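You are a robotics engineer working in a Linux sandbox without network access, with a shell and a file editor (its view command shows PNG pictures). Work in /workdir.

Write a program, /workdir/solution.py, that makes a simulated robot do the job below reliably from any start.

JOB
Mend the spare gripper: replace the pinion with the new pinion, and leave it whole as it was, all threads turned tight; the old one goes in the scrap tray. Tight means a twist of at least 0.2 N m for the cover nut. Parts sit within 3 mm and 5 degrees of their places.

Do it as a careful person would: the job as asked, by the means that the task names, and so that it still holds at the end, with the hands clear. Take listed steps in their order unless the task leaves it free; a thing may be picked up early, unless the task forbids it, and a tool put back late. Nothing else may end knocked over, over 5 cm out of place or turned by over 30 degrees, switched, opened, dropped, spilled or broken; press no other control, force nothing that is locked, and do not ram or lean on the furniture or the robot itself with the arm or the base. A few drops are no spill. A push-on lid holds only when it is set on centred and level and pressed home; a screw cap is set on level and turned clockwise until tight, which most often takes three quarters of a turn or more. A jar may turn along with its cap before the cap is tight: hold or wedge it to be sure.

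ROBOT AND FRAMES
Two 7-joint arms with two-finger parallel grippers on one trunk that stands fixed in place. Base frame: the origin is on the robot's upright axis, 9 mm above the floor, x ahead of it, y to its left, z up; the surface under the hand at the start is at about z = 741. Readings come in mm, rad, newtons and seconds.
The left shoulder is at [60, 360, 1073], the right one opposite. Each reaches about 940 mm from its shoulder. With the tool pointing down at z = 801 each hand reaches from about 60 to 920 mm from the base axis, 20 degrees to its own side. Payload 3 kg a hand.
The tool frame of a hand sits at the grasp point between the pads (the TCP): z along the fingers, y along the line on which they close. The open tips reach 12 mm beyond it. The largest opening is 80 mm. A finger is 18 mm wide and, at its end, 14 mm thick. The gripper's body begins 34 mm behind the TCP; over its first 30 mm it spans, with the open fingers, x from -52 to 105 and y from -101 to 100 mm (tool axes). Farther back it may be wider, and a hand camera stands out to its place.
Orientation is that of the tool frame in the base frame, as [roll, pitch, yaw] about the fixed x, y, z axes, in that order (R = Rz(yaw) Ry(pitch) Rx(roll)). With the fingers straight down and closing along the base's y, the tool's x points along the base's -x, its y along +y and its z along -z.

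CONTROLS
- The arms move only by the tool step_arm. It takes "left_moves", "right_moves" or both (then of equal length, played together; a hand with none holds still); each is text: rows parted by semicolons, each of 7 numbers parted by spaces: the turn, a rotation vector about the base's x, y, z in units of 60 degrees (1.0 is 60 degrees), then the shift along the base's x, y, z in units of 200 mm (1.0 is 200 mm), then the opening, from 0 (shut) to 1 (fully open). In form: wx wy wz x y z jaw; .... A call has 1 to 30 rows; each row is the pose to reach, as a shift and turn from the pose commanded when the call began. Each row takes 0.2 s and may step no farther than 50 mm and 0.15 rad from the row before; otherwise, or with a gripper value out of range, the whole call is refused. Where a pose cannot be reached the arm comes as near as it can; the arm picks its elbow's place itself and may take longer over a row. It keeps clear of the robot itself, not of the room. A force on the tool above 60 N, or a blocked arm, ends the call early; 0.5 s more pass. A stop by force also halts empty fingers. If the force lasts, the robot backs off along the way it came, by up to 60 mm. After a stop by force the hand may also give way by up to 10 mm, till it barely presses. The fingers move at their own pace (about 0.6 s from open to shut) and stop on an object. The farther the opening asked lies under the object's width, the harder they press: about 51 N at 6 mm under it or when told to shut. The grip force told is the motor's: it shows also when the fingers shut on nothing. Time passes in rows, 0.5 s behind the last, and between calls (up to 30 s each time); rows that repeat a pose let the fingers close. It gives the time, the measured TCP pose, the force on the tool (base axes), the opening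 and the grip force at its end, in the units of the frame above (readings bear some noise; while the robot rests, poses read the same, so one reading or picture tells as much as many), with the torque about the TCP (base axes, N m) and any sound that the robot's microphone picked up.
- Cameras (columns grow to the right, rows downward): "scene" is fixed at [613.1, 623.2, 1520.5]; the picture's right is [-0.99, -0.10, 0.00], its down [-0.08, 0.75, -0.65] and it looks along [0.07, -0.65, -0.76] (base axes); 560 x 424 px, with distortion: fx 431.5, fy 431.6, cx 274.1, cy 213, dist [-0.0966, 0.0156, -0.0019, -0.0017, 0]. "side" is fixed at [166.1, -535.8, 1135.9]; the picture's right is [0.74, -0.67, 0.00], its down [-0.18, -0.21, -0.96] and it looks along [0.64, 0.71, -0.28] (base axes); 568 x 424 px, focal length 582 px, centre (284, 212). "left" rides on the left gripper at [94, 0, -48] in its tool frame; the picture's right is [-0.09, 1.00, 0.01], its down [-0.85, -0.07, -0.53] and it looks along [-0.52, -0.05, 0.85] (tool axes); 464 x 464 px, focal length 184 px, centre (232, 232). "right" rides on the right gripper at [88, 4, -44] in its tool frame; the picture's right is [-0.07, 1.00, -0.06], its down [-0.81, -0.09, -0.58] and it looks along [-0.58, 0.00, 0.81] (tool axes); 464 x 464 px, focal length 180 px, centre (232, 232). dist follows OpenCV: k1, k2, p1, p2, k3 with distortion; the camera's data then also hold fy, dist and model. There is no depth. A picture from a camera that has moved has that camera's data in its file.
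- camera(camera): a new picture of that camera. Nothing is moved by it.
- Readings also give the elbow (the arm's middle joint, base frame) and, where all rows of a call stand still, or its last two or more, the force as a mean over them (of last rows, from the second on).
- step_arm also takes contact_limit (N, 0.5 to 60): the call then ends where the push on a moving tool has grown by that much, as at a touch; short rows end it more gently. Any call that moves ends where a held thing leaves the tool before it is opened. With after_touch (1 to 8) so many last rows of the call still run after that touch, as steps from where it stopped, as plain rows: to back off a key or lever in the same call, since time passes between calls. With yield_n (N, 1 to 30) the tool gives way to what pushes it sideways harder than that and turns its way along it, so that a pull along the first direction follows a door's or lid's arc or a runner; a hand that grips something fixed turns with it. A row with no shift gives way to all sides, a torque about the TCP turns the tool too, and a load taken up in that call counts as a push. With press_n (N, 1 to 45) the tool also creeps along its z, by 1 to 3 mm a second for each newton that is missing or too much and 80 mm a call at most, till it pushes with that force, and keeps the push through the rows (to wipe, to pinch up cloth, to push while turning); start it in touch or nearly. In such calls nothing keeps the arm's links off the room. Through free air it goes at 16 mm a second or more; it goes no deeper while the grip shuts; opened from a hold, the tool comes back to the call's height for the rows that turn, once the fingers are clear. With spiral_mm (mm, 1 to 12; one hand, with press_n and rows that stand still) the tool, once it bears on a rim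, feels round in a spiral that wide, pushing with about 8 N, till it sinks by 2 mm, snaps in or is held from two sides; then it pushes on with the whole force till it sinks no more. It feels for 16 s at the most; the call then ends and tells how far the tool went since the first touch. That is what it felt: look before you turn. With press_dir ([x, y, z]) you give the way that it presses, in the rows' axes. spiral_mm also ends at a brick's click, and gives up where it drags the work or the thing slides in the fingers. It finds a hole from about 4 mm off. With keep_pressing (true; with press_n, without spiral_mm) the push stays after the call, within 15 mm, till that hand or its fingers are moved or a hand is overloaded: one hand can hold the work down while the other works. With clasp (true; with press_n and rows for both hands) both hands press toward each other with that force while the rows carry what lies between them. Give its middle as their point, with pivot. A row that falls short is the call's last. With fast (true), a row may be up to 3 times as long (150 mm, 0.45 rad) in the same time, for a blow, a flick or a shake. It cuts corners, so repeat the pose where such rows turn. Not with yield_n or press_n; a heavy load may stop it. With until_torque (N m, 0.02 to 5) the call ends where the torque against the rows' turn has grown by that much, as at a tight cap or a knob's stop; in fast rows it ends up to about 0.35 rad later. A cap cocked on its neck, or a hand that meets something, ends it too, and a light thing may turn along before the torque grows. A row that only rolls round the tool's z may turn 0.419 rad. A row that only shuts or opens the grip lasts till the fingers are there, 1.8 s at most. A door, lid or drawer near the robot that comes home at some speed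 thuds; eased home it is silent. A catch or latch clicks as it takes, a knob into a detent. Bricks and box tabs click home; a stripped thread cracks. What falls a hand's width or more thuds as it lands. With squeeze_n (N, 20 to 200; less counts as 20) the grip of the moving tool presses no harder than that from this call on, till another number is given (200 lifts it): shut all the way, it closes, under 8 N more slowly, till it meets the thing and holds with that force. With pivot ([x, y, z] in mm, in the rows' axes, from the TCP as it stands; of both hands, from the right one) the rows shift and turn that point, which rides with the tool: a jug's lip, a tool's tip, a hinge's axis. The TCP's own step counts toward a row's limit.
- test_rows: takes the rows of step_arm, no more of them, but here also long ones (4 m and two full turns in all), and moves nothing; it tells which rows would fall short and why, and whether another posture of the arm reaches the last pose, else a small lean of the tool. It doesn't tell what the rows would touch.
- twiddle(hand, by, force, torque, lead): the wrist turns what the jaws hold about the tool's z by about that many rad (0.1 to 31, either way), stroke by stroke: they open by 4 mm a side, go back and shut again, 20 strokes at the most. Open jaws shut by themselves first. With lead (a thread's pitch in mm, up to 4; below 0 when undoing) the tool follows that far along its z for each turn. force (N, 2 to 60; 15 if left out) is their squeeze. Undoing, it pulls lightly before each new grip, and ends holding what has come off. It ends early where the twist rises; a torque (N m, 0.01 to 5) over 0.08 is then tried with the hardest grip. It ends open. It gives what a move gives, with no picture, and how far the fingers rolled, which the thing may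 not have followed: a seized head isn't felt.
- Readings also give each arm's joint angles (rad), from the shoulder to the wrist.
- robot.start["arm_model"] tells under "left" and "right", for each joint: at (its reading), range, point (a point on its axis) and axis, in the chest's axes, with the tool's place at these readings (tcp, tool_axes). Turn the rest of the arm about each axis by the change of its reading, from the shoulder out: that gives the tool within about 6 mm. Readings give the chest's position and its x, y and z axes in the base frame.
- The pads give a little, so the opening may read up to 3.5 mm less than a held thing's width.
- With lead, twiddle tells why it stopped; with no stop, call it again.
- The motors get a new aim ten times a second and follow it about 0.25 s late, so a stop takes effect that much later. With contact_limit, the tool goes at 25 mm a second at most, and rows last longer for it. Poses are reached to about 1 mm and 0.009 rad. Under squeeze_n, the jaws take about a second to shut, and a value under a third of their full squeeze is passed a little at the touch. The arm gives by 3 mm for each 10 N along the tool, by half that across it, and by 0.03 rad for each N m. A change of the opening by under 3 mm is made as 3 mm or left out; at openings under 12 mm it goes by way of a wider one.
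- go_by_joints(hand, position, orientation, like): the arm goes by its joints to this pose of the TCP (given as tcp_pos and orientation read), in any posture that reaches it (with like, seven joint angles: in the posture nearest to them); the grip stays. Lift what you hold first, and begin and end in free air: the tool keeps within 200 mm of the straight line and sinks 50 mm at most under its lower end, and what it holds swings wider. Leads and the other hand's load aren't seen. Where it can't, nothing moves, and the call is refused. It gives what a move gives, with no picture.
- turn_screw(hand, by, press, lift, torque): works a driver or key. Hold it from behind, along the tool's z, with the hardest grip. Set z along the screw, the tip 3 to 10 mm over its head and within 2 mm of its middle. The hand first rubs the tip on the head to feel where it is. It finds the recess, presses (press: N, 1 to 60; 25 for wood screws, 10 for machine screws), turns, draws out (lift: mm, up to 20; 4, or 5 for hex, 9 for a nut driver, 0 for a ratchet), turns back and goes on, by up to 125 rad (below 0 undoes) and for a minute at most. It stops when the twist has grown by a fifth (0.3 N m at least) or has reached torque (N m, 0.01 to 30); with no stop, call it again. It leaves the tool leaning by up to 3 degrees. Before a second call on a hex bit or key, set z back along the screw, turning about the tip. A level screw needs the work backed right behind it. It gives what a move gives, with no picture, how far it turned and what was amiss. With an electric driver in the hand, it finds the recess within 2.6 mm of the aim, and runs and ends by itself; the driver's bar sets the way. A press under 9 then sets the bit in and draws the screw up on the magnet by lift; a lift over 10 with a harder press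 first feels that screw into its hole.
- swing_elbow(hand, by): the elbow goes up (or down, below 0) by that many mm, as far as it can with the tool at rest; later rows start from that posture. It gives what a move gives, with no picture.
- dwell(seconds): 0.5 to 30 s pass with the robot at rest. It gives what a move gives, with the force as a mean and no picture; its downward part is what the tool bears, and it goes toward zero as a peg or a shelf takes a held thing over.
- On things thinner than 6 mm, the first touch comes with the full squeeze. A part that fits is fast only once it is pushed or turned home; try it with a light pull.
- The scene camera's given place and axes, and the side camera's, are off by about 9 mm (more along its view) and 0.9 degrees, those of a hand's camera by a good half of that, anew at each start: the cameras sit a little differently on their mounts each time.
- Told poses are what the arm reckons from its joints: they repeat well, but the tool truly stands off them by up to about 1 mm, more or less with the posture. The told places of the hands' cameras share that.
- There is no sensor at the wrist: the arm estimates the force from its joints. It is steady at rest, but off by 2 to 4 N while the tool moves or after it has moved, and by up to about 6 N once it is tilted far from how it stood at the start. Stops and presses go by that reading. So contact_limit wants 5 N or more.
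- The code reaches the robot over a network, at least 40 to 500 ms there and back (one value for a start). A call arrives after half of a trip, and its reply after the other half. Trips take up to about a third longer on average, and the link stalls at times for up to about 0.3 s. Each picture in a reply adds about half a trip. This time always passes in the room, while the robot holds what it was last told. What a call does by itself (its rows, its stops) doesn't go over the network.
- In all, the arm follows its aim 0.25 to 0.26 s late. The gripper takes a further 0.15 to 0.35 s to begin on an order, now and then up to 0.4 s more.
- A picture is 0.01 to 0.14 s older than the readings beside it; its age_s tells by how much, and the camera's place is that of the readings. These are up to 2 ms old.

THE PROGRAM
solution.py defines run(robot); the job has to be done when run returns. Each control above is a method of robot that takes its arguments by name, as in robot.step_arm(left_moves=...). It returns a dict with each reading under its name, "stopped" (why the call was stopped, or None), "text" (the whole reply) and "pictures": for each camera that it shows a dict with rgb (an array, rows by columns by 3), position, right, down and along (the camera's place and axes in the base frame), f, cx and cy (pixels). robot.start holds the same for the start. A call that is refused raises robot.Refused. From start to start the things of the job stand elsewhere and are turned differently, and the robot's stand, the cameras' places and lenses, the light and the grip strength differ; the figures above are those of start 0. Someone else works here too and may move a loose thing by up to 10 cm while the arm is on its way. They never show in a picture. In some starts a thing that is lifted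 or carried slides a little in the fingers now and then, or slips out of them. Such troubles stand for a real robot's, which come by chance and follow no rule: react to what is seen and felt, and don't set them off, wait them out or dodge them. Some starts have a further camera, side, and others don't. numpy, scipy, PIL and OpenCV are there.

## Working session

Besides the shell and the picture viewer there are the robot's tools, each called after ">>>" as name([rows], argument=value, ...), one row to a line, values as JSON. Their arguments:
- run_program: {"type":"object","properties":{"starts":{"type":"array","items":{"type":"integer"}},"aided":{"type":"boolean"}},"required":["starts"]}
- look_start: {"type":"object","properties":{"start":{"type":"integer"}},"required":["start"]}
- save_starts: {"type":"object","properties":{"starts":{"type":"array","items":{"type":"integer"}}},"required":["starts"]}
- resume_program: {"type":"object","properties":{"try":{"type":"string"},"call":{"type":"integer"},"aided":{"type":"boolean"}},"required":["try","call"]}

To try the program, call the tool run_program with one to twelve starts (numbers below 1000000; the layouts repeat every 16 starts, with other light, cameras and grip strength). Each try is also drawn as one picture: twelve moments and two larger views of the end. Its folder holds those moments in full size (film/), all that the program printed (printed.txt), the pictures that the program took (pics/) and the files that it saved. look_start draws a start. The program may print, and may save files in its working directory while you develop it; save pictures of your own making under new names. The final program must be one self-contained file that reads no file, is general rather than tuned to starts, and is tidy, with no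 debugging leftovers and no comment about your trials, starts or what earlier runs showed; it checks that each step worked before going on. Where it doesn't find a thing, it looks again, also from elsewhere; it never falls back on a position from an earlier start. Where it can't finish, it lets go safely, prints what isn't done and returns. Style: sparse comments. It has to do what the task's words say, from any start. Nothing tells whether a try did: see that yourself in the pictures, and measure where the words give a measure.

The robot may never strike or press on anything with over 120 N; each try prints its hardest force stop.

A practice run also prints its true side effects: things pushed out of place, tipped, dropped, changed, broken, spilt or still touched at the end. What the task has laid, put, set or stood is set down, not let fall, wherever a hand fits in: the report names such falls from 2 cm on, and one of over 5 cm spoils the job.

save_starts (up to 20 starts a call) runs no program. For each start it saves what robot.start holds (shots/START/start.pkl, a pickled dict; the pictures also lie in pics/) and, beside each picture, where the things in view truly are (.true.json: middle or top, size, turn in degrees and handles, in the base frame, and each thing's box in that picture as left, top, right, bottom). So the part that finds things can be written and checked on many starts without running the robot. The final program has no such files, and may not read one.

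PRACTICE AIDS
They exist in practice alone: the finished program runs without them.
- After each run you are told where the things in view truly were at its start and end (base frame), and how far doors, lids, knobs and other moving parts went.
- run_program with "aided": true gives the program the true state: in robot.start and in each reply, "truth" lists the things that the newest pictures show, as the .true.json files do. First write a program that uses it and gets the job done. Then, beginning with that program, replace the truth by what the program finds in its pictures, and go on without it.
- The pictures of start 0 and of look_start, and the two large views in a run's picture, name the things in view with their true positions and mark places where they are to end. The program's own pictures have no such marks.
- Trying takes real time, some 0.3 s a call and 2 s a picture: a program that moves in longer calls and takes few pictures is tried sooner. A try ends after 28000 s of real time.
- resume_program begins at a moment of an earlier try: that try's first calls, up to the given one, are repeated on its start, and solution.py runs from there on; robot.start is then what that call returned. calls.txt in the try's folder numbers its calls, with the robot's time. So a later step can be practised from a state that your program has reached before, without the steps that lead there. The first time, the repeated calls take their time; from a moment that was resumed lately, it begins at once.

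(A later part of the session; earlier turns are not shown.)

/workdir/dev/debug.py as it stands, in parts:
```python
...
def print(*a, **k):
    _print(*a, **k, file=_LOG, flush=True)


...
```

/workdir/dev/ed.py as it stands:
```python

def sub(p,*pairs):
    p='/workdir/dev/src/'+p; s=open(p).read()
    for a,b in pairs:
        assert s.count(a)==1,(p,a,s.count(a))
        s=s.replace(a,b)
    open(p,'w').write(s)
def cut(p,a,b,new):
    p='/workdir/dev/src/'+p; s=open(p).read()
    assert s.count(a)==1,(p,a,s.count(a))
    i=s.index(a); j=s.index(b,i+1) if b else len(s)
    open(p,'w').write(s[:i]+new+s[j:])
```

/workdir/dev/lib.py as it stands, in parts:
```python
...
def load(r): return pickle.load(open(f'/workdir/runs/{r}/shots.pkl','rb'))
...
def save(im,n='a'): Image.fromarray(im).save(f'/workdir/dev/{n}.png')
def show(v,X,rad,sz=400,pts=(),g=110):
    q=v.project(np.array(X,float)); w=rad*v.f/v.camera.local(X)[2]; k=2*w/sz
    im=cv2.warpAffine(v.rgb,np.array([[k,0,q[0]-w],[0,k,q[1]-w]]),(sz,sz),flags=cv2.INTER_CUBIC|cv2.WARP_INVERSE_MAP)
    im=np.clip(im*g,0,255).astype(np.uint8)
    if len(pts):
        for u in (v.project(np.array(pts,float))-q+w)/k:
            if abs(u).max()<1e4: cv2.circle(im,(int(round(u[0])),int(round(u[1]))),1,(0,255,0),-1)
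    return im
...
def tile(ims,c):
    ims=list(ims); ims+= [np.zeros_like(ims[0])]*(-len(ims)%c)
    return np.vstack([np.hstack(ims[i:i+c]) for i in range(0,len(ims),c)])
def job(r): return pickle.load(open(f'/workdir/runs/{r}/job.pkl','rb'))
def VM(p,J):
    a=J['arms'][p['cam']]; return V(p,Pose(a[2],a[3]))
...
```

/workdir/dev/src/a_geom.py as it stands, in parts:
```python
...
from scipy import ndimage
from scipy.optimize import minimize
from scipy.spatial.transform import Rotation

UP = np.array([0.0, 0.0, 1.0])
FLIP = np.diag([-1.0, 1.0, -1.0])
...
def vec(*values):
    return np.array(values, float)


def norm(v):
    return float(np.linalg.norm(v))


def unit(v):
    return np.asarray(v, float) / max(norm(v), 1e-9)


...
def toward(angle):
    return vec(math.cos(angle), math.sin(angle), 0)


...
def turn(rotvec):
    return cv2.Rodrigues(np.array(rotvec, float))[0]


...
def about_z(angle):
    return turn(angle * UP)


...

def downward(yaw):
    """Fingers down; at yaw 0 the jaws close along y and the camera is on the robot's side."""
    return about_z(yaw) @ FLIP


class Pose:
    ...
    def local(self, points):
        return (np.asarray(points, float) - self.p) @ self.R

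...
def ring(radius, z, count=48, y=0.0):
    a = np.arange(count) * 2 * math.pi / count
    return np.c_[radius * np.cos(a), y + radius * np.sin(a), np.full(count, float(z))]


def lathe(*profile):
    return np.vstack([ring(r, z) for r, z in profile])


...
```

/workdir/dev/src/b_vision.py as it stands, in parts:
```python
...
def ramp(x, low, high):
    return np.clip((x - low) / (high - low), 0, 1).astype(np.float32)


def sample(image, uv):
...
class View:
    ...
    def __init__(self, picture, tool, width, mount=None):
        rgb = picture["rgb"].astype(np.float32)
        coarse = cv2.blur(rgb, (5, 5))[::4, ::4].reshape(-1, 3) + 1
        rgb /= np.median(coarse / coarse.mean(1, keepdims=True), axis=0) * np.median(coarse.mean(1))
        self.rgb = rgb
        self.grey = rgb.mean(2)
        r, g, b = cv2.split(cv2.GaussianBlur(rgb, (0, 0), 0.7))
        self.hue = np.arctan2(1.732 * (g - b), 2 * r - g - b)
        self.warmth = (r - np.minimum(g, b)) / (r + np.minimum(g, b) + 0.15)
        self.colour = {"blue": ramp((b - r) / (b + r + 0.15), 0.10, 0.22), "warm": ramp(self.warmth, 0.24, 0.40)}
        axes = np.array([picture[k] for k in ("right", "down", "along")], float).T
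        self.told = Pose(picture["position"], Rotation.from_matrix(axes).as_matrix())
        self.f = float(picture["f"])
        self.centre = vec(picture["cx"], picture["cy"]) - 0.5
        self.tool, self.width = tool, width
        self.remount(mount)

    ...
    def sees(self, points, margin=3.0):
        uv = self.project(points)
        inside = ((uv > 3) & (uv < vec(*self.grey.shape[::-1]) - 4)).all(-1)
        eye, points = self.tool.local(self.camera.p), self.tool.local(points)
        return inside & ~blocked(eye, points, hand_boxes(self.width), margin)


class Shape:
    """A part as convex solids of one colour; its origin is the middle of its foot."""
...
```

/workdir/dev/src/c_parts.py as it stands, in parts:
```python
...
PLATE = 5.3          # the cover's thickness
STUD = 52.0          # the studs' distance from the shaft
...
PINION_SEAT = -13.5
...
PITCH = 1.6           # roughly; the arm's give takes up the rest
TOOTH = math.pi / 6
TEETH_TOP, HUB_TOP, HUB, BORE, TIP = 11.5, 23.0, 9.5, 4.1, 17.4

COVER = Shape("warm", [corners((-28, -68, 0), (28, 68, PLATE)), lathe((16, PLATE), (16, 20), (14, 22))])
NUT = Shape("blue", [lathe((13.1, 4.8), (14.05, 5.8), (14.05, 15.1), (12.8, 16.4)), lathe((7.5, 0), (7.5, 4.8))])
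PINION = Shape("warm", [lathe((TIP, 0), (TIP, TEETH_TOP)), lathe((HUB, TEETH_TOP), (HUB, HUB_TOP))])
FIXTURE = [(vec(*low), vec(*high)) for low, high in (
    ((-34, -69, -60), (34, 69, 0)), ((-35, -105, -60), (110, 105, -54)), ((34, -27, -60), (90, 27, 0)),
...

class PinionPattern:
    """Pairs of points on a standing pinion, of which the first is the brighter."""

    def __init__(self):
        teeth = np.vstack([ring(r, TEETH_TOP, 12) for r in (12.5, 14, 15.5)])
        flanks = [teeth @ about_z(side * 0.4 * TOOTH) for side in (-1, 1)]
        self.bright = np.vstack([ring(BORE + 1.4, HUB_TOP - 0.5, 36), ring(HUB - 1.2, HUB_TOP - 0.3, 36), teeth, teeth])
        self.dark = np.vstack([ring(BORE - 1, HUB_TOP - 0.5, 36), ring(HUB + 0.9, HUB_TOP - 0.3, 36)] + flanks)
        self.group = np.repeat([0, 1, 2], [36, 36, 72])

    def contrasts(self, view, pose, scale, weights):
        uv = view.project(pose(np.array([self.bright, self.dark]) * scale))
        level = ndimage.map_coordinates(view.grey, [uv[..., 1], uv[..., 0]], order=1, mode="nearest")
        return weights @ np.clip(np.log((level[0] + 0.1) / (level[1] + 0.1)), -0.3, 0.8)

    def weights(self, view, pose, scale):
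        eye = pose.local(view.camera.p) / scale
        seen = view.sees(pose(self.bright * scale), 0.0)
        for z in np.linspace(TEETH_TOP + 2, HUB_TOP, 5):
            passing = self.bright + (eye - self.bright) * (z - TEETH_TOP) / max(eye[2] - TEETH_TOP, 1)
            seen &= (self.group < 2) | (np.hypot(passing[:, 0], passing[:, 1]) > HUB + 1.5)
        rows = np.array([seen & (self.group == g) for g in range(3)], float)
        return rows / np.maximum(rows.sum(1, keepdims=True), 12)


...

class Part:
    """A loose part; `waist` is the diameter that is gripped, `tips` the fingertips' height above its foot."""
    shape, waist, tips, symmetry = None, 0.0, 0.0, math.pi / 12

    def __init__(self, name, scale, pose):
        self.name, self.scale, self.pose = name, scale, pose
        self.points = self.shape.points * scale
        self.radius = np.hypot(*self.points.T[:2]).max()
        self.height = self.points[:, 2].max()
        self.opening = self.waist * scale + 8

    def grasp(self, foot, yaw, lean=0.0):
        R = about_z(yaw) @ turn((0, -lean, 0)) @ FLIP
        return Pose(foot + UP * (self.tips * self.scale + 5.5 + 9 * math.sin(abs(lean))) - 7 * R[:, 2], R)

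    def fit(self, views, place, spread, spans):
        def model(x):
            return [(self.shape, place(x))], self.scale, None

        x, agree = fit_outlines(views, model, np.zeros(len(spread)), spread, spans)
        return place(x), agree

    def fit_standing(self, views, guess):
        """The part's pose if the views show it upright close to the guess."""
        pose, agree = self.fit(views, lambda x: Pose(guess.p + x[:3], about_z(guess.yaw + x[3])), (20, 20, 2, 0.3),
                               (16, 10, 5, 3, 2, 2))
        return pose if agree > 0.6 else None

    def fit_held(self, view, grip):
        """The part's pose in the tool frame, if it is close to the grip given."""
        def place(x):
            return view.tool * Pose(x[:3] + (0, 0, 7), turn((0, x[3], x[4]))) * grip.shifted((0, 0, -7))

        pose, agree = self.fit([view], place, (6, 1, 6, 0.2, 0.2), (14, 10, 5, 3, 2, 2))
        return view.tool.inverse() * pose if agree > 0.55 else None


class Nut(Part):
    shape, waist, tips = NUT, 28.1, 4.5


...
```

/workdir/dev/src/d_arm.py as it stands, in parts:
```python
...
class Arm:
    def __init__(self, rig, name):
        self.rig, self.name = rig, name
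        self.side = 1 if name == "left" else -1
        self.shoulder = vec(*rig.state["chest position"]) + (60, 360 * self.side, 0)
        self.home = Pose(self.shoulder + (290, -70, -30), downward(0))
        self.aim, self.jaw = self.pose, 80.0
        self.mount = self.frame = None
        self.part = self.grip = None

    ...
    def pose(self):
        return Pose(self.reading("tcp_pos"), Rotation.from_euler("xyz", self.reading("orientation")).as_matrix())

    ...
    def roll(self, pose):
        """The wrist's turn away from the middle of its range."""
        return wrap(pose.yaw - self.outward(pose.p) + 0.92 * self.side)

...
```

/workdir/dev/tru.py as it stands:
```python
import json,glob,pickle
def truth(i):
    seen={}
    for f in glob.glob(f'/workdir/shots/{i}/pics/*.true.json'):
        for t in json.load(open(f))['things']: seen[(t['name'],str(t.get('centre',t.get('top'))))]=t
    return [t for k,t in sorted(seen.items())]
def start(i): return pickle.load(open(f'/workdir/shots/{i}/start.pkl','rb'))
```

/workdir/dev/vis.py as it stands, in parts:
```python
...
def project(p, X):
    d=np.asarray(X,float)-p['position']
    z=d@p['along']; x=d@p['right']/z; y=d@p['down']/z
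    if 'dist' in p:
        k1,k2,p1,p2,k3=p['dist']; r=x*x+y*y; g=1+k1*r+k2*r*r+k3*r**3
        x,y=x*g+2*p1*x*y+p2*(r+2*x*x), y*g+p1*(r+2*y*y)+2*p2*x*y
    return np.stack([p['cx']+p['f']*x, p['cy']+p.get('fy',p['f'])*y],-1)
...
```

```bash
cd /workdir/dev && python - <<'E'
from tru import *
import numpy as np
s=start(0)
for k,v in s['arm_model']['right'].items():
    print(k,v if k!='joints' else '')
    if k=='joints':
        for j in v: print(j)
print(s.keys())
E
cat > t1.py <<'E'
from lib import *
D=pickle.load(open('drops.pkl','rb'))
ims=[]
for r,n,c,t,y,i in D:
    if n=='old pinion':
        S=load(r);J=job(r)
        for k in range(4): ims.append(show(VM(S[i+k],J),c,45,220))
        v=VM(S[i+2],J); u=v.project(c).astype(int); print(r,t,np.percentile(v.warmth[u[1]-10:u[1]+10,u[0]-10:u[0]+10],[10,50,90]))
for r,n,c,t,y,i in D:
    if n=='new pinion':
        S=load(r);J=job(r)
        v=VM(S[i+2],J); u=v.project(c).astype(int); print('new',r,t,np.percentile(v.warmth[u[1]-10:u[1]+10,u[0]-10:u[0]+10],[10,50,90]))
save(tile(ims,8))
E
python t1.py
```

```text
at [0.30421, 0.24609, 0.07435, 1.86942, -0.02182, 1.02748, 0.38851]
range [[-2.86234, 2.86234], [-1.72788, 1.72788], [-2.86234, 2.86234], [0.10472, 3.03687], [-2.86234, 2.86234], [-0.57596, 3.12414], [-3.64774, 2.07694]]
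point [[60.0, -360.0, 0.0], [60.0, -360.0, 0.0], [133.4, -336.9, 306.5], [207.7, -307.2, 286.4], [552.2, -168.6, 158.4], [552.2, -168.6, 158.4], [633.6, -135.4, 51.3]]
axis [[0.0, 0.0, 1.0], [-0.2995, 0.9541, 0.0], [0.2324, 0.0729, 0.9699], [-0.3675, 0.9298, 0.0181], [0.7923, 0.3232, -0.5174], [-0.378, 0.9258, -0.0005], [-0.0003, -0.0007, -1.0]]
slides [False, False, False, False, False, False, False]
tcp [633.6, -135.4, -48.7]
tool_axes [[-1.0, 0.0009, 0.0003], [0.0009, 1.0, -0.0007], [-0.0003, -0.0007, -1.0]]
dict_keys(['stopped', 'text', 't', 'left_tcp_pos', 'left_orientation', 'left_force', 'left_torque', 'left_width', 'left_finger_force', 'left_joint angles', 'left_elbow', 'right_tcp_pos', 'right_orientation', 'right_force', 'right_torque', 'right_width', 'right_finger_force', 'right_joint angles', 'right_elbow', 'chest position', 'chest axes', 'pictures', 'arm_model'])
019_start16 0 [0.2  0.27 0.36]
019_start17 107 [0.18 0.2  0.22]
019_start20 130 [0.18 0.23 0.27]
019_start22 0 [0.18 0.2  0.23]
019_start27 91 [0.12 0.17 0.21]
new 019_start16 0 [0.02 0.02 0.03]
new 019_start17 90 [0.01 0.01 0.02]
new 019_start20 126 [0.06 0.08 0.09]
new 019_start22 180 [0.02 0.02 0.03]
new 019_start27 0 [0.03 0.04 0.05]
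```

View /workdir/dev/a.png

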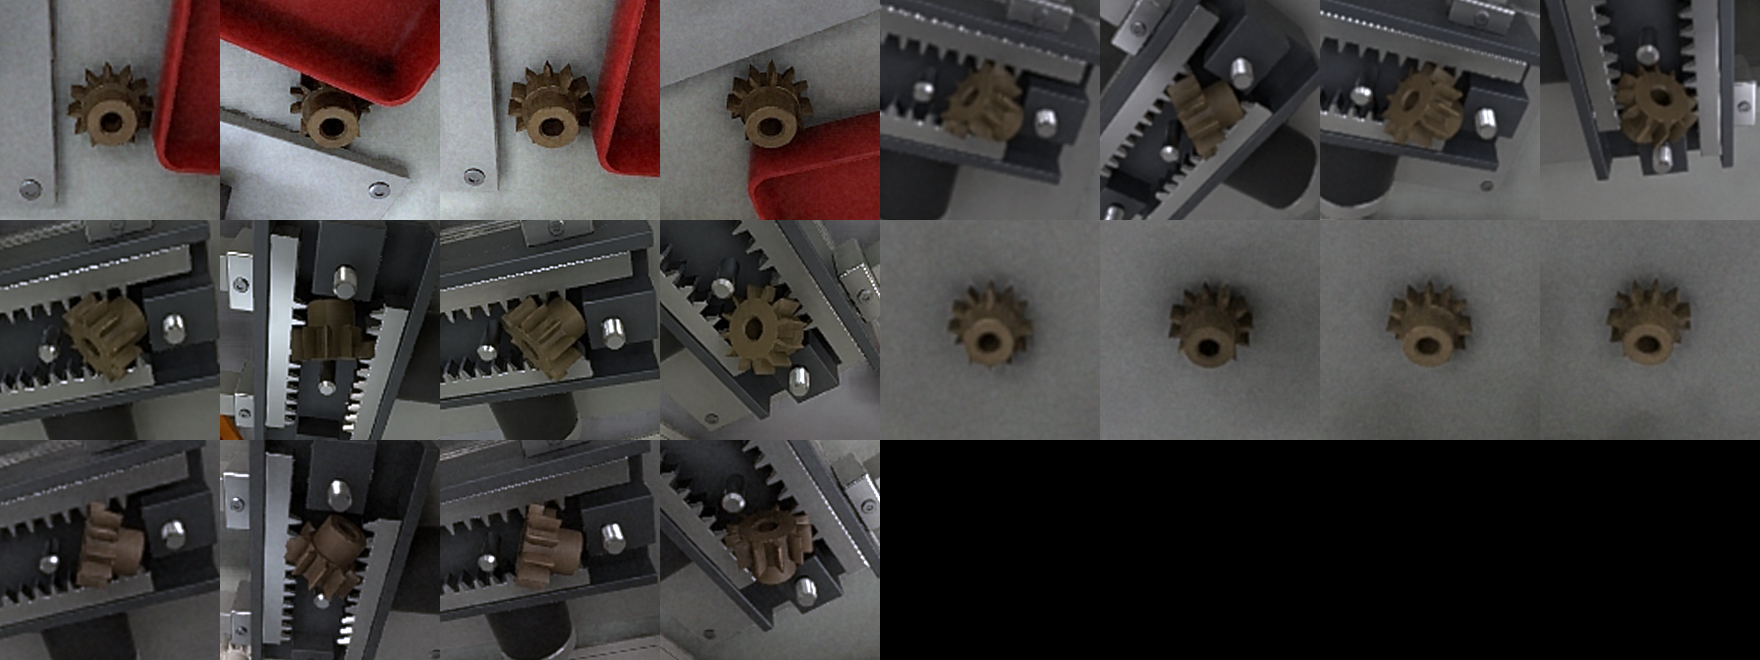

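```bash
cd /workdir/dev && cat > wire.py <<'E'
def edge_field(view, blur):
    """Edge directions as doubled-angle vectors, up to 1 long."""
    level = np.log(cv2.GaussianBlur(view.rgb, (0, 0), 0.7) + 0.15)
    dy, dx = np.gradient(level, axis=(0, 1))
    field = np.dstack([(dx * dx - dy * dy).sum(2), 2 * (dx * dy).sum(2)])
    return cv2.GaussianBlur(field / (np.linalg.norm(field, axis=2, keepdims=True) + C0), (0, 0), blur)


class Wireframe:
    """A part's edges and the directions from which each is seen; built from prisms (outline, bottom, top) and holes."""

    def __init__(self, prisms, holes):
        self.prisms = prisms
        lines = []
        for polygon, bottom, top in prisms:
            sides = np.roll(polygon, -1, 0) - polygon
            for corner, side, before in zip(polygon, sides, np.roll(sides, 1, 0)):
                lines += [(corner + z * UP, side, True) for z in (bottom, top) if norm(side) > 1.7]
                lines.append((corner + bottom * UP, (top - bottom) * UP, np.cross(unit(before), unit(side))[2] > 0.5))
        for circle in holes:
            lines += [(a, b - a, True) for a, b in zip(circle, np.roll(circle, -1, 0))]
        samples = [(start + way * (k + 0.5) / count, unit(way), sharp) for start, way, sharp in lines
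                   for count in [math.ceil(norm(way) / 7)] for k in range(count)]
        points, ways, sharp = (np.array(column) for column in zip(*samples))
        k = np.arange(400) + 0.5
        z = 1 - k / 200
        self.directions = np.c_[np.sqrt(1 - z * z) * np.cos(2.39996 * k), np.sqrt(1 - z * z) * np.sin(2.39996 * k), z]
        rays = self.directions[:, None]
        front, back = (~np.any([self.inside(points + rays * sign * d) for d in np.arange(1.5, 40, 1.5)], axis=0)
                       for sign in (1, -1))
        seen = front & (sharp | back)
        keep = seen.mean(0) > 0.03
        self.points, self.ways, self.seen = np.float32(points[keep]), np.float32(ways[keep]), np.float32(seen[:, keep])
        self.middle = (points.min(0) + points.max(0)) / 2

    def inside(self, points):
        radius, angle = np.hypot(points[..., 0], points[..., 1]), np.arctan2(points[..., 1], points[..., 0])
        hit = np.zeros(radius.shape, bool)
        for polygon, bottom, top in self.prisms:
            rim = np.linspace(polygon, np.roll(polygon, -1, 0), 20).reshape(-1, 3)
            limit = np.interp(angle, np.arctan2(rim[:, 1], rim[:, 0]), np.hypot(rim[:, 0], rim[:, 1]), period=math.tau)
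            hit |= (radius < limit - 0.25) & (points[..., 2] > bottom + 0.1) & (points[..., 2] < top - 0.1)
        return hit

    def score(self, views, fields, R, middles, scale):
        total = 0
        for view, field in zip(views, fields):
            axes, origin = np.float32(view.camera.R.T @ R), np.float32(view.camera.local(middles))
            q = axes @ np.float32((self.points - self.middle).T * scale) + origin[..., None]
            way = axes @ self.ways.T
            x, y = q[:, 0] / q[:, 2], q[:, 1] / q[:, 2]
            a, b = way[:, 1] - y * way[:, 2], x * way[:, 2] - way[:, 0]
            found = cv2.remap(field, np.float32(x * view.f + view.centre[0]), np.float32(y * view.f + view.centre[1]), cv2.INTER_LINEAR)
            match = (found[..., 0] * (a * a - b * b) + found[..., 1] * 2 * a * b) / (a * a + b * b + 0.05) + found[..., 2]
            seen = self.seen[(np.einsum("ni,nij->nj", -origin, axes) @ np.float32(self.directions.T)).argmax(1)]
            total = total + (match * seen).sum(1) / seen.sum(1)
        return total / len(views)

    def search(self, views, masks, guess, scale, spread):
        rng = np.random.default_rng(0)
        R, middles = Rotation.random(N0, rng).as_matrix(), guess + rng.normal(0, spread, (N0, 3))
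        size = np.linalg.norm(self.points - self.middle, axis=1).mean()
        for blur, keep, steps in SCHED:
            fields = [np.dstack([edge_field(view, blur), cv2.GaussianBlur(mask, (0, 0), blur) - 1]) for view, mask in zip(views, masks)]
            best = np.argsort(-np.concatenate([self.score(views, fields, R[i:i + 2000], middles[i:i + 2000], scale) for i in range(0, len(R), 2000)]))[:keep]
            R, middles = R[best], middles[best]
            for step in steps:
                jolt = rng.normal(0, step, (keep, 10, 6))
                jolt[:, 0] = 0
                jolt = jolt.reshape(-1, 6)
                R = Rotation.from_rotvec(jolt[:, 3:] / size).as_matrix() @ np.repeat(R, 10, 0)
                middles = np.repeat(middles, 10, 0) + jolt[:, :3]
                scores = self.score(views, fields, R, middles, scale)
                best = scores.reshape(keep, 10).argmax(1) + 10 * np.arange(keep)
                R, middles, scores = R[best], middles[best], scores[best]
        i = scores.argmax()
        other = [s for s, r in zip(scores, R) if r[:, 2] @ R[i][:, 2] < 0.9]
        return Pose(middles[i] - R[i] @ self.middle * scale, R[i]), scores[i], max(other + [0])


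C0=0.006;N0=12000
SCHED=((3,300,(2.5,2,1.5,1.5)),(1.5,80,(1.2,1,0.8,0.6,0.6)),(0.7,20,(0.5,0.4,0.3,0.3,0.2,0.2,0.1,0.1)))
TEETH=np.stack([ring(r,0,12)@about_z(-a) for r,a in ((11.3,-0.19),(TIP,0),(11.3,0.19))],1).reshape(-1,3)
WP=Wireframe([(TEETH,0,TEETH_TOP),(ring(HUB,0,24),TEETH_TOP,HUB_TOP-0.4)],[ring(BORE,z,20) for z in (0,HUB_TOP-0.4)])
WN=Wireframe([(ring(7.5,0,20),0,4.8),(ring(13.9,0,28),5.2,15.8)],[ring(4,z,20) for z in (0,16.4)])
WC=Wireframe([(vec((28,68,0),(-28,68,0),(-28,-68,0),(28,-68,0)),0,PLATE),(ring(15.7,0,28),PLATE,21)],[ring(4.5,z,10,y) for z in (0,PLATE) for y in (-STUD,STUD)])
E
cat > t2.py <<'E'
from lib import *
t=time.time();exec(open('wire.py').read());print(time.time()-t,[len(w.points) for w in (WP,WN,WC)])
D=pickle.load(open('drops.pkl','rb'))
ims=[];rng=np.random.default_rng(1)
for r,n,c,tl,y,i in sorted(D,key=lambda d:d[1][-3:]+d[1]):
    S=load(r);J=job(r);s=J['scale']
    vs=[VM(S[i+k],J) for k in (1,2,3)]
    W=WP if 'pinion' in n else WN if 'nut' in n else WC
    def mask(v):
        m={'new pinion':1-ramp(v.warmth,.12,.2),'old pinion':ramp(v.warmth,.05,.12),'cover':v.colour['warm']}.get(n,v.colour['blue'])
        return cv2.dilate(m,np.ones((3,3)))
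    t=time.time()
    P,sc,o=W.search(vs,[mask(v) for v in vs],c+rng.normal(0,3,3),s,4)
    print(r,n,'tilt',tl,'->%.0f'%np.degrees(P.tilt),'err',P(W.middle*s)-c,'score %.2f other %.2f'%(sc,o),'%.1fs'%(time.time()-t))
    v=vs[1];seen=W.seen[(W.directions@P.local(v.camera.p)).argmax()]>0
    ims.append(show(v,c,90 if n=='cover' else 32,220,P(W.points[seen]*s)))
save(tile(ims,8))
E
python t2.py
```

```text
1.2983012199401855 [208, 212, 256]
019_start16 new pinion tilt 0 ->2 err [ 0.5  -0.52 -0.05] score 0.44 other 0.00 0.6s
019_start17 new pinion tilt 90 ->87 err [-0.12  0.19 -0.31] score 0.37 other 0.00 0.5s
019_start20 new pinion tilt 126 ->127 err [-0.23 -0.39  0.25] score 0.43 other 0.00 0.5s
019_start22 new pinion tilt 180 ->179 err [0.43 0.14 0.29] score 0.51 other 0.00 0.5s
019_start27 new pinion tilt 0 ->1 err [ 0.01 -0.74  1.06] score 0.45 other 0.00 0.5s
019_start16 old pinion tilt 0 ->1 err [0.46 0.15 0.08] score 0.43 other 0.00 0.5s
019_start17 old pinion tilt 107 ->110 err [-0.59 -0.33  0.72] score 0.28 other 0.00 0.5s
019_start20 old pinion tilt 130 ->129 err [0.49 0.26 0.4 ] score 0.36 other 0.00 0.5s
019_start22 old pinion tilt 0 ->1 err [ 0.24 -0.78 -0.31] score 0.38 other 0.00 0.5s
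019_start27 old pinion tilt 91 ->91 err [ 0.28 -0.2  -1.27] score 0.33 other 0.00 0.5s
019_start16 left cover nut tilt 155 ->155 err [ 0.75  0.31 -1.28] score 0.60 other 0.00 0.5s
019_start17 left cover nut tilt 90 ->89 err [-0.39  0.2  -0.05] score 0.44 other 0.00 0.5s
019_start20 left cover nut tilt 180 ->178 err [ 0.14  0.24 -0.58] score 0.58 other 0.00 0.5s
019_start22 left cover nut tilt 0 ->2 err [-0.25 -0.06 -0.63] score 0.61 other 0.00 0.5s
019_start23 left cover nut tilt 180 ->38 err [19.07 19.56 19.04] score -0.76 other 0.00 0.5s
019_start27 left cover nut tilt 0 ->2 err [ 0.83  0.02 -1.17] score 0.64 other 0.00 0.5s
019_start14 right cover nut tilt 0 ->1 err [-0.49  0.3  -0.13] score 0.62 other 0.00 0.5s
019_start15 right cover nut tilt 46 ->49 err [ 0.14  0.06 -0.28] score 0.45 other 0.00 0.5s
019_start16 right cover nut tilt 180 ->179 err [-0.24 -0.17 -1.55] score 0.54 other 0.00 0.5s
019_start17 right cover nut tilt 0 ->4 err [ 0.12 -0.29 -0.47] score 0.52 other 0.00 0.5s
019_start20 right cover nut tilt 90 ->93 err [ 0.21 -0.37  0.22] score 0.42 other 0.00 0.5s
019_start21 right cover nut tilt 0 ->2 err [ 0.17 -0.13 -0.42] score 0.59 other 0.00 0.5s
019_start22 right cover nut tilt 180 ->179 err [-0.25  0.07 -0.45] score 0.54 other 0.00 0.5s
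019_start23 right cover nut tilt 180 ->179 err [-0.03  1.05 -0.81] score 0.58 other 0.00 0.5s
019_start24 right cover nut tilt 47 ->47 err [0.37 0.57 0.77] score 0.52 other 0.00 0.5s
019_start27 right cover nut tilt 180 ->7 err [-0.35  0.61 -4.27] score 0.53 other 0.53 0.5s
019_start16 cover tilt 24 ->24 err [ 1.06  0.12 -1.04] score 0.61 other 0.28 0.7s
019_start17 cover tilt 0 ->1 err [ 0.76 -0.37 -2.27] score 0.60 other 0.00 0.6s
019_start20 cover tilt 0 ->1 err [-0.12  0.37 -1.46] score 0.67 other 0.00 0.6s
019_start22 cover tilt 0 ->1 err [-0.22  0.26 -1.84] score 0.61 other 0.00 0.7s
019_start27 cover tilt 180 ->169 err [-1.24 -0.42 -4.66] score 0.37 other 0.27 0.6s
```

View /workdir/dev/a.png

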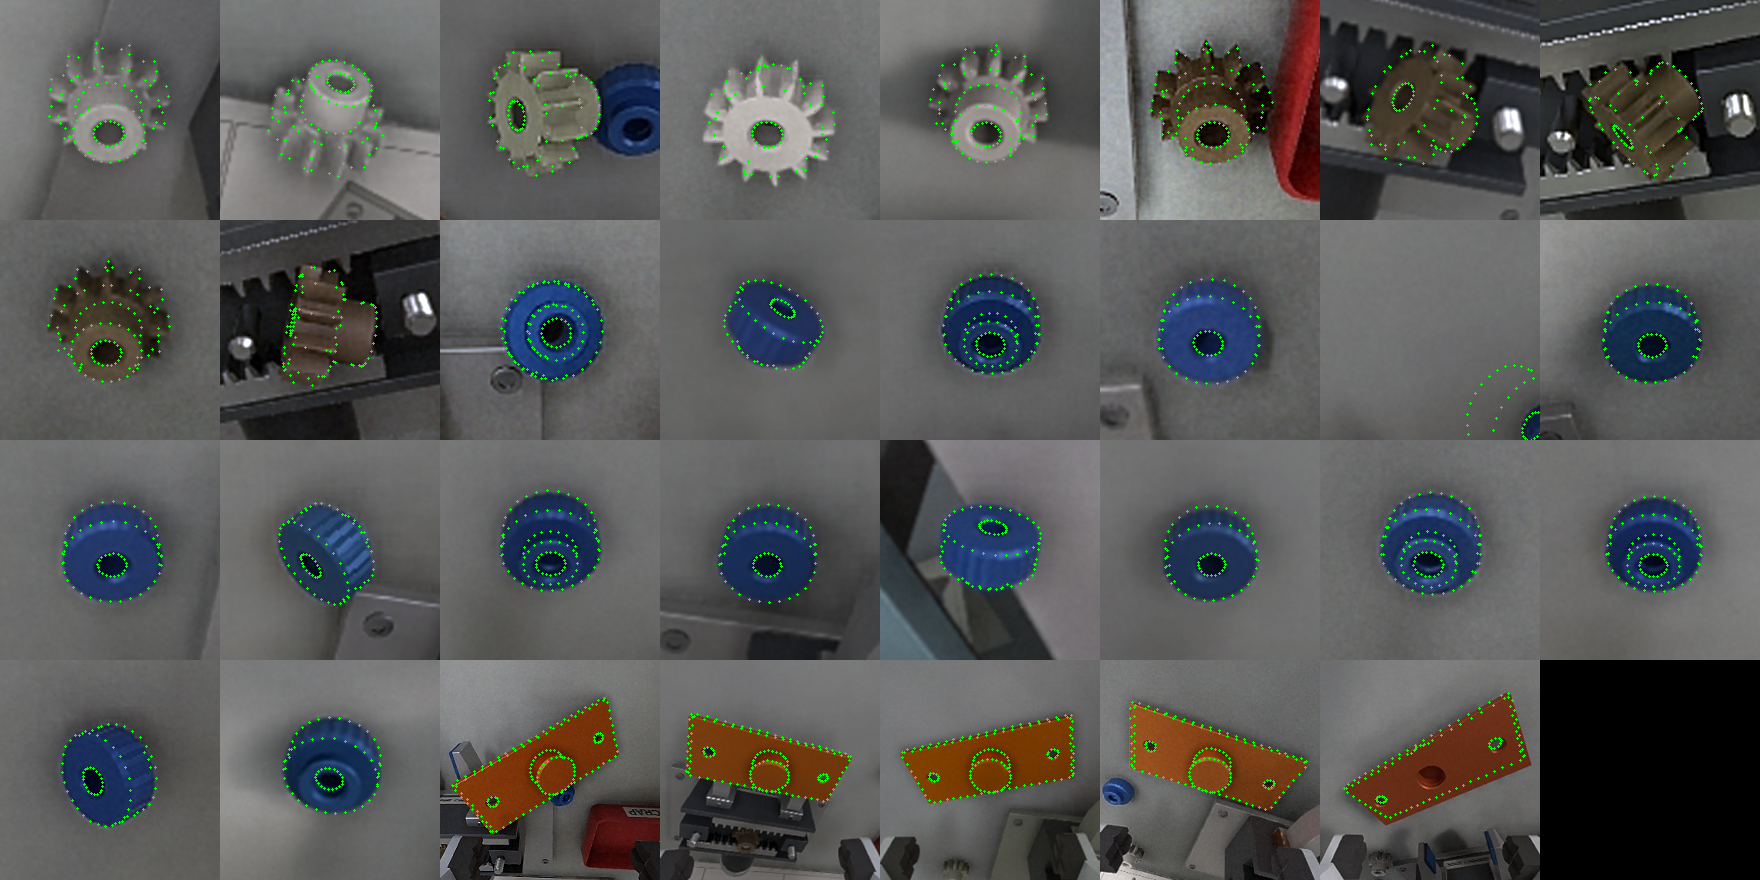

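```bash
cd /workdir/dev && cp -r src src_v1 && python - <<'E'
from ed import *
cut('c_parts.py','class PinionPattern:',None,'''class Part:
    """A loose part. Standing, it is gripped by its `waist` with the fingertips `tips` above its foot;
    lying, by its `girth` at the height `belt`."""
    wire, waist, tips, girth, belt, symmetry = None, 0.0, 0.0, 0.0, 0.0, math.pi / 12

    def __init__(self, name, tint, scale, pose):
        self.name, self.tint, self.scale, self.pose = name, tint, scale, pose
        self.points = self.wire.points * scale
        self.radius = np.hypot(*self.points.T[:2]).max()
        self.opening = self.waist * scale + 8
        self.lost = False

    @property
    def middle(self):
        return self.pose(self.wire.middle * self.scale)

    def centred(self, middle):
        return Pose(middle - self.wire.middle * self.scale)

    def grasp(self, foot, yaw, lean=0.0):
        R = leaning(yaw, lean)
        return Pose(foot + UP * (self.tips * self.scale + 5.5 + 9 * math.sin(abs(lean))) - 7 * R[:, 2], R)

    def match(self, views, guess, shifts, turns=None, axes=np.eye(3)):
        return self.wire.match(views, self.tint, self.scale, guess, shifts, turns, axes)


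class Nut(Part):
    wire = Wireframe([(ring(7.5, 0, 20), 0, 4.8), (ring(13.9, 0, 28), 5.2, 15.8)],
                     [ring(4, z, 20) for z in (0, 16.4)])
    waist, tips, girth, belt = 28.1, 4.5, 28.1, 10.6


class Cover(Part):
    wire = Wireframe([(vec((28, 68, 0), (-28, 68, 0), (-28, -68, 0), (28, -68, 0)), 0, PLATE),
                      (ring(15.6, 0, 28), PLATE, 21.2)],
                     [ring(10.5, 0, 20)] + [ring(4.5, z, 10, y) for z in (0, PLATE) for y in (-STUD, STUD)])
    waist, tips, girth, belt, symmetry = 32.0, PLATE + 2.5, 32.0, 15.0, 2 * math.pi


class Pinion(Part):
    teeth = np.stack([ring(r, 0, 12) @ about_z(a) for r, a in ((11.3, 0.19), (17.4, 0), (11.3, -0.19))], 1)
    wire = Wireframe([(teeth.reshape(-1, 3), 0, 11.5), (ring(9.5, 0, 24), 11.5, 22.6)],
                     [ring(4.1, z, 20) for z in (0, 22.6)])
    waist, tips, girth, belt, symmetry = 19.0, -PINION_SEAT, 34.8, 5.8, math.pi / 6
''')
sub('c_parts.py',('''TOOTH = math.pi / 6
TEETH_TOP, HUB_TOP, HUB, BORE, TIP = 11.5, 23.0, 9.5, 4.1, 17.4
''',''),('''PINION = Shape("warm", [lathe((TIP, 0), (TIP, TEETH_TOP)), lathe((HUB, TEETH_TOP), (HUB, HUB_TOP))])
''',''))
sub('a_geom.py',('from scipy.optimize import minimize\n',''),('''def downward(yaw):
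    """Fingers down; at yaw 0 the jaws close along y and the camera is on the robot's side."""
    return about_z(yaw) @ FLIP
''','''def leaning(yaw, lean=0.0):
    """Fingers down and leaning away from the camera; at yaw 0 that is on the robot's side."""
    return about_z(yaw) @ turn((0, -lean, 0)) @ FLIP
'''))
for f in ('d_arm.py','e_bench.py'):
    s=open('src/'+f).read().replace('downward(','leaning(');open('src/'+f,'w').write(s)
sub('b_vision.py',('''        self.hue = np.arctan2(1.732 * (g - b), 2 * r - g - b)
        self.warmth = (r - np.minimum(g, b)) / (r + np.minimum(g, b) + 0.15)
        self.colour = {"blue": ramp((b - r) / (b + r + 0.15), 0.10, 0.22), "warm": ramp(self.warmth, 0.24, 0.40)}
''','''        warmth = (r - np.minimum(g, b)) / (r + np.minimum(g, b) + 0.15)
        blue = ramp((b - r) / (b + r + 0.15), 0.10, 0.22)
        self.colour = {"blue": blue, "warm": ramp(warmth, 0.24, 0.40), "brown": ramp(warmth, 0.05, 0.12),
                       "pale": (1 - ramp(warmth, 0.11, 0.18)) * (1 - blue)}
'''))
s=open('src/b_vision.py').read()
s+='''

def edge_field(view, tint):
    """Per pixel, the edge's direction as a doubled-angle vector, and a penalty for the wrong colour."""
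    dy, dx = np.gradient(np.log(cv2.GaussianBlur(view.rgb, (0, 0), 0.7) + 0.15), axis=(0, 1))
    field = np.dstack([(dx * dx - dy * dy).sum(2), 2 * (dx * dy).sum(2)])
    field /= np.linalg.norm(field, axis=2, keepdims=True) + 0.004
    return np.dstack([field, 0.6 * (cv2.dilate(view.colour[tint], np.ones((3, 3))) - 1)])


class Wireframe:
    """The edges of upright prisms (outline, bottom, top) and of holes, and from where each can be seen."""

    def __init__(self, prisms, holes):
        self.prisms = prisms
        lines = [(a, b - a, True) for hole in holes for a, b in zip(hole, np.roll(hole, -1, 0))]
        for polygon, bottom, top in prisms:
            sides = np.roll(polygon, -1, 0) - polygon
            for corner, side, before in zip(polygon, sides, np.roll(sides, 1, 0)):
                lines += [(corner + z * UP, side, True) for z in (bottom, top) if norm(side) > 1.7]
                lines.append((corner + bottom * UP, (top - bottom) * UP, np.cross(unit(before), unit(side))[2] > 0.5))
        samples = [(start + way * (k + 0.5) / count, unit(way), sharp) for start, way, sharp in lines
                   for count in [math.ceil(norm(way) / 7)] for k in range(count)]
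        points, ways, sharp = (np.array(column) for column in zip(*samples))
        self.directions = np.float32([toward(2.4 * k) * math.sqrt(1 - z * z) + z * UP
                                      for k, z in enumerate(np.linspace(-0.997, 0.997, 400))])
        steps = self.directions[:, None] * np.arange(1.5, 40, 1.5)[:, None, None, None]
        seen = ~self.inside(points + steps).any(0) & (sharp | ~self.inside(points - steps).any(0))
        keep = seen.mean(0) > 0.03
        self.points, self.ways, self.seen = points[keep], np.float32(ways[keep]), np.float32(seen[:, keep])
        self.middle = (points.min(0) + points.max(0)) / 2

    def inside(self, points):
        x, y, z = np.moveaxis(points, -1, 0)
        radius, angle, hit = np.hypot(x, y), np.arctan2(y, x), False
        for polygon, bottom, top in self.prisms:
            x, y, _ = np.linspace(polygon, np.roll(polygon, -1, 0), 20).reshape(-1, 3).T
            rim = np.interp(angle, np.arctan2(y, x), np.hypot(x, y), period=math.tau)
            hit = hit | (radius < rim - 0.25) & (z > bottom + 0.1) & (z < top - 0.1)
        return hit

    def agreement(self, view, field, free, R, middles, scale):
        """How well the edges that are free to be seen lie on the picture's, for many poses at once."""
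        axes, origin = np.float32(view.camera.R.T @ R), np.float32(view.camera.local(middles))
        q = axes @ np.float32((self.points - self.middle).T * scale) + origin[..., None]
        way = axes @ self.ways.T
        x, y = q[:, 0] / np.maximum(q[:, 2], 1), q[:, 1] / np.maximum(q[:, 2], 1)
        a, b = way[:, 1] - y * way[:, 2], x * way[:, 2] - way[:, 0]
        found = sample(field, np.stack([x, y], -1) * view.f + np.float32(view.centre))
        match = (found[..., 0] * (a * a - b * b) + found[..., 1] * 2 * a * b) / (a * a + b * b + 0.05) + found[..., 2]
        seen = self.seen[(np.einsum("ni,nij->nj", -origin, axes) @ self.directions.T).argmax(1)] * free
        return (match * seen).sum(1) / np.sqrt(seen.sum(1) * (self.seen @ free).mean() + 1)

    def match(self, views, tint, scale, guess, shifts, turns, axes):
        """Searches the pose by shifts and turns about the axes, or in any attitude; gives it and its score."""
        def poses(x):
            return Rotation.from_rotvec(x[:, 3:] @ axes.T).as_matrix() @ guess.R, middle + x[:, :3] @ axes.T

        def scores(x):
            placed = poses(x)
            return np.mean([self.agreement(view, field, free, *placed, scale)
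                            for view, field, free in zip(views, fields, frees)], axis=0) - (x * x) @ pull

        rng, middle = np.random.default_rng(0), guess(self.middle * scale)
        spread = np.r_[shifts, turns or (9, 9, 9)]
        pull = 0.003 / (spread + 1e-9) ** 2
        x = rng.normal(0, spread, (2000 if turns else 24000, 6))
        frees = [np.float32(view.sees(guess(self.points * scale), 0.5) | (not turns)) for view in views]
        if not turns:
            x[:, 3:] = Rotation.random(len(x), rng).as_rotvec()
        stride = (spread > 0) / np.repeat((1, np.linalg.norm(self.points - self.middle, axis=1).mean()), 3)
        sharp = [edge_field(view, tint) for view in views]
        for blur, count, steps in ((3, len(x) // 60, (2.5, 2, 1.5, 1.5, 1)), (1.5, 100, (1.5, 1.2, 1, 0.8, 0.6, 0.6)),
                                   (0.6, 30, np.geomspace(0.7, 0.1, 12))):
            fields = [cv2.GaussianBlur(field, (0, 0), blur) for field in sharp]
            x = x[np.argsort(-np.concatenate([scores(x[i:i + 2000]) for i in range(0, len(x), 2000)]))]
            normals = poses(x)[0][:, :, 2]
            same_way_up = normals @ normals[0] > 0
            x = np.vstack([x[same_way_up][:count // 2], x[~same_way_up][:count // 2]])
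            for step in steps:
                trials = x[:, None] + rng.normal(0, step * stride, (len(x), 10, 6)) * (np.arange(10) > 0)[:, None]
                x = trials[np.arange(len(x)), scores(trials.reshape(-1, 6)).reshape(-1, 10).argmax(1)]
        final = scores(x)
        R, middle = (values[final.argmax()] for values in poses(x))
        global OTHER; OTHER = max([0] + list(final[poses(x)[0][:, :, 2] @ R[:, 2] < 0.8]))
        return Pose(middle - R @ self.middle * scale, R), final.max()
'''
open('src/b_vision.py','w').write(s)
E
cat >> lib.py <<'E'
def mk(n,s):
    if 'pinion' in n: return Pinion(n,'pale' if 'new' in n else 'brown',s,None)
    return Nut(n,'blue',s,None) if 'nut' in n else Cover(n,'warm',s,None)
def wpts(p,v):
    W=p.wire; return p.pose(p.points[W.seen[(W.directions@p.pose.local(v.camera.p)).argmax()]>0])
E
cat > t2.py <<'E'
from lib import *
D=pickle.load(open('drops.pkl','rb'))
rng=np.random.default_rng(1)
for r,n,c,tl,y,i in sorted(D,key=lambda d:d[1][-3:]+d[1]):
    S=load(r);J=job(r);s=J['scale']
    p=mk(n,s);print(r[4:],n[:9],'tilt %3d'%tl,end='')
    for ks in ((1,2,3),(1,3),(0,)):
        vs=[VM(S[i+k],J) for k in ks]
        t=time.time()
        p.pose,sc=p.match(vs,p.centred(c+rng.normal(0,(7,7,3))),(8,8,5))
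        import lib
        print(' | %3.0f'%np.degrees(p.pose.tilt),(p.middle-c).round(1),'%.2f/%.2f'%(sc,lib.OTHER),end='')
    print(' %.1fs'%(time.time()-t))
E
time python t2.py
```

```text
start16 new pinio tilt   0 |   2 [ 0.4 -0.6  0.1] 0.49/0.24 |   1 [ 0.5 -0.5 -0.1] 0.50/0.25 |   2 [ 0.  -0.4  0.6] 0.48/0.36 0.3s
start17 new pinio tilt  90 |  85 [-0.   0.  -0.5] 0.42/0.20 |  87 [-0.2  0.1 -0.5] 0.40/0.21 |  86 [ 1.8  0.3 -5. ] 0.37/0.31 0.3s
start20 new pinio tilt 126 | 127 [-0.4 -0.3  0.3] 0.43/0.21 | 128 [-0.5 -0.5  0.4] 0.42/0.25 |  82 [-2.3 -4.8 -3.1] 0.28/0.27 0.3s
start22 new pinio tilt 180 | 179 [0.3 0.  0.5] 0.50/0.23 | 179 [ 0.2 -0.1  0.7] 0.47/0.24 | 177 [ 1.  -0.2 -1.3] 0.47/0.41 0.3s
start27 new pinio tilt   0 |   1 [ 0.  -0.5  0.9] 0.50/0.18 |   1 [ 0.2 -0.6  0.9] 0.51/0.26 |   6 [ 0.7 -0.2  1.4] 0.54/0.32 0.3s
start16 old pinio tilt   0 |   1 [ 0.4  0.2 -0. ] 0.50/0.14 |   1 [0.3 0.  0.1] 0.45/0.31 |   1 [ 1.2 -0.  -1.8] 0.52/0.38 0.3s
start17 old pinio tilt 107 | 107 [-0.1  0.5  0.2] 0.31/0.08 | 106 [-0.3  0.9 -0.1] 0.34/0.11 | 106 [ 3.1 -0.2 -6.1] 0.32/0.20 0.3s
start20 old pinio tilt 130 | 131 [0.5 0.2 0.5] 0.37/0.13 | 129 [0.8 0.3 0.6] 0.38/0.15 | 131 [ 2.8 -0.4 -4.7] 0.36/0.26 0.3s
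start22 old pinio tilt   0 |   2 [ 0.1 -0.7 -0.1] 0.46/0.14 |   1 [ 0.1 -0.8 -0.2] 0.46/0.12 |   1 [ 3.5 -1.4 -8.3] 0.38/0.21 0.3s
start27 old pinio tilt  91 |  91 [ 0.3 -0.4 -1. ] 0.35/0.13 |  93 [ 0.2 -0.4 -0.9] 0.35/0.15 |  89 [-1.3  0.5  1.7] 0.46/0.26 0.3s
start16 left cove tilt 155 | 158 [ 0.6  0.5 -1.3] 0.69/0.55 | 157 [ 0.7  0.4 -1.1] 0.71/0.54 | 163 [ 2.4  0.5 -6.7] 0.71/0.66 0.3s
start17 left cove tilt  90 |  89 [-0.3  0.2 -0.1] 0.51/0.25 |  88 [-0.4  0.3 -0.4] 0.50/0.21 |  86 [ 2.3 -0.6 -7.2] 0.51/0.44 0.3s
start20 left cove tilt 180 | 179 [-0.1  0.4 -0.4] 0.67/0.52 | 179 [-0.1  0.4 -0.3] 0.68/0.52 | 175 [ 0.6  0.1 -1.9] 0.69/0.65 0.3s
start22 left cove tilt   0 |   2 [-0.3 -0.1 -0.6] 0.60/0.42 |   1 [-0.4 -0.1 -0.5] 0.59/0.41 |   7 [ 1.7 -1.1 -4.9] 0.61/0.52 0.3s
start23 left cove tilt 180 |   9 [-11.5   3.6  -2.1] -0.52/0.00 |  43 [16.   8.4  8.4] -0.49/0.00 | 176 [ 0.6 -0.3 -3.6] 0.73/0.69 0.3s
start27 left cove tilt   0 |   4 [ 1.  -0.  -1.3] 0.62/0.43 |   4 [ 1.  -0.3 -1.3] 0.63/0.45 |   5 [ 1.4  1.  -4.2] 0.65/0.56 0.4s
start14 right cov tilt   0 |   2 [-0.5  0.2  0. ] 0.61/0.39 |   3 [-0.3  0.4 -0. ] 0.61/0.38 |   5 [ 1.3  0.3 -3.8] 0.65/0.56 0.3s
start15 right cov tilt  46 |  46 [ 0.  -0.1  0. ] 0.47/0.27 |  56 [ 0.   1.  -1.2] 0.46/0.25 |  50 [ 0.7  0.6 -2.5] 0.56/0.48 0.3s
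start16 right cov tilt 180 | 178 [-0.3 -0.3 -1.3] 0.65/0.46 | 179 [-0.4 -0.2 -1.3] 0.64/0.45 | 178 [ 0.3 -0.  -2. ] 0.68/0.62 0.3s
start17 right cov tilt   0 |   5 [ 0.1 -0.4 -0.3] 0.54/0.40 |   3 [ 0.1 -0.2 -0.4] 0.49/0.37 |   7 [ 1.9 -0.5 -4.2] 0.65/0.58 0.3s
start20 right cov tilt  90 |  96 [ 0.7 -0.8 -0.2] 0.46/0.29 |  96 [ 0.7 -0.9 -0.1] 0.42/0.24 |  87 [ 2.6 -1.4 -6.3] 0.51/0.42 0.3s
start21 right cov tilt   0 |   4 [ 0.4 -0.2 -0.5] 0.60/0.45 |   2 [ 0.  -0.2 -0.4] 0.59/0.45 |   4 [ 2.1  0.5 -5.5] 0.64/0.58 0.3s
start22 right cov tilt 180 | 179 [-0.3  0.1 -0.5] 0.63/0.51 | 179 [-0.2  0.  -0.1] 0.64/0.49 | 176 [ 0.3 -0.1 -2.3] 0.71/0.67 0.3s
start23 right cov tilt 180 | 177 [ 0.1  1.1 -0.9] 0.67/0.53 | 179 [ 0.   1.2 -1. ] 0.68/0.53 | 177 [ 1.9  1.4 -5.1] 0.73/0.71 0.3s
start24 right cov tilt  47 |  47 [0.4 0.5 0.6] 0.54/0.32 |  46 [0.4 0.5 0.6] 0.52/0.36 |  46 [ 2.1  0.9 -3.5] 0.64/0.49 0.4s
start27 right cov tilt 180 | 177 [-0.1  0.5 -0.3] 0.62/0.52 | 179 [-0.2  0.7  0.3] 0.62/0.51 |   7 [  2.5   0.4 -11. ] 0.71/0.70 0.4s
start16 cover tilt  24 |  24 [ 0.9 -0.2 -1.3] 0.67/0.55 |  24 [ 0.8  0.3 -1.4] 0.68/0.58 |  23 [ 1.3 -0.7 -1.6] 0.76/0.58 0.5s
start17 cover tilt   0 |   1 [ 0.9 -0.4 -2.5] 0.66/0.37 |   1 [ 0.7 -0.1 -2.1] 0.69/0.38 |   1 [ 1.8 -0.8 -4.8] 0.75/0.48 0.5s
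start20 cover tilt   0 |   0 [-0.3  0.3 -1.7] 0.72/0.64 |   2 [-0.6  0.2 -1.7] 0.74/0.48 |   3 [ 0.5  1.3 -3.4] 0.75/0.64 0.5s
start22 cover tilt   0 |   1 [-0.6  0.2 -1.6] 0.68/0.09 |   0 [-0.5  0.1 -2. ] 0.71/0.30 |   2 [-0.6 -0.3 -2.1] 0.72/0.59 0.5s
start27 cover tilt 180 | 178 [ 0.4  0.2 -1.9] 0.63/0.28 | 173 [ 1.7  0.3 -3.9] 0.50/0.27 | 177 [ 0.6  0.7 -4. ] 0.70/0.51 0.5s
real	1m8.556s
user	2m8.437s
sys	0m4.907s
```

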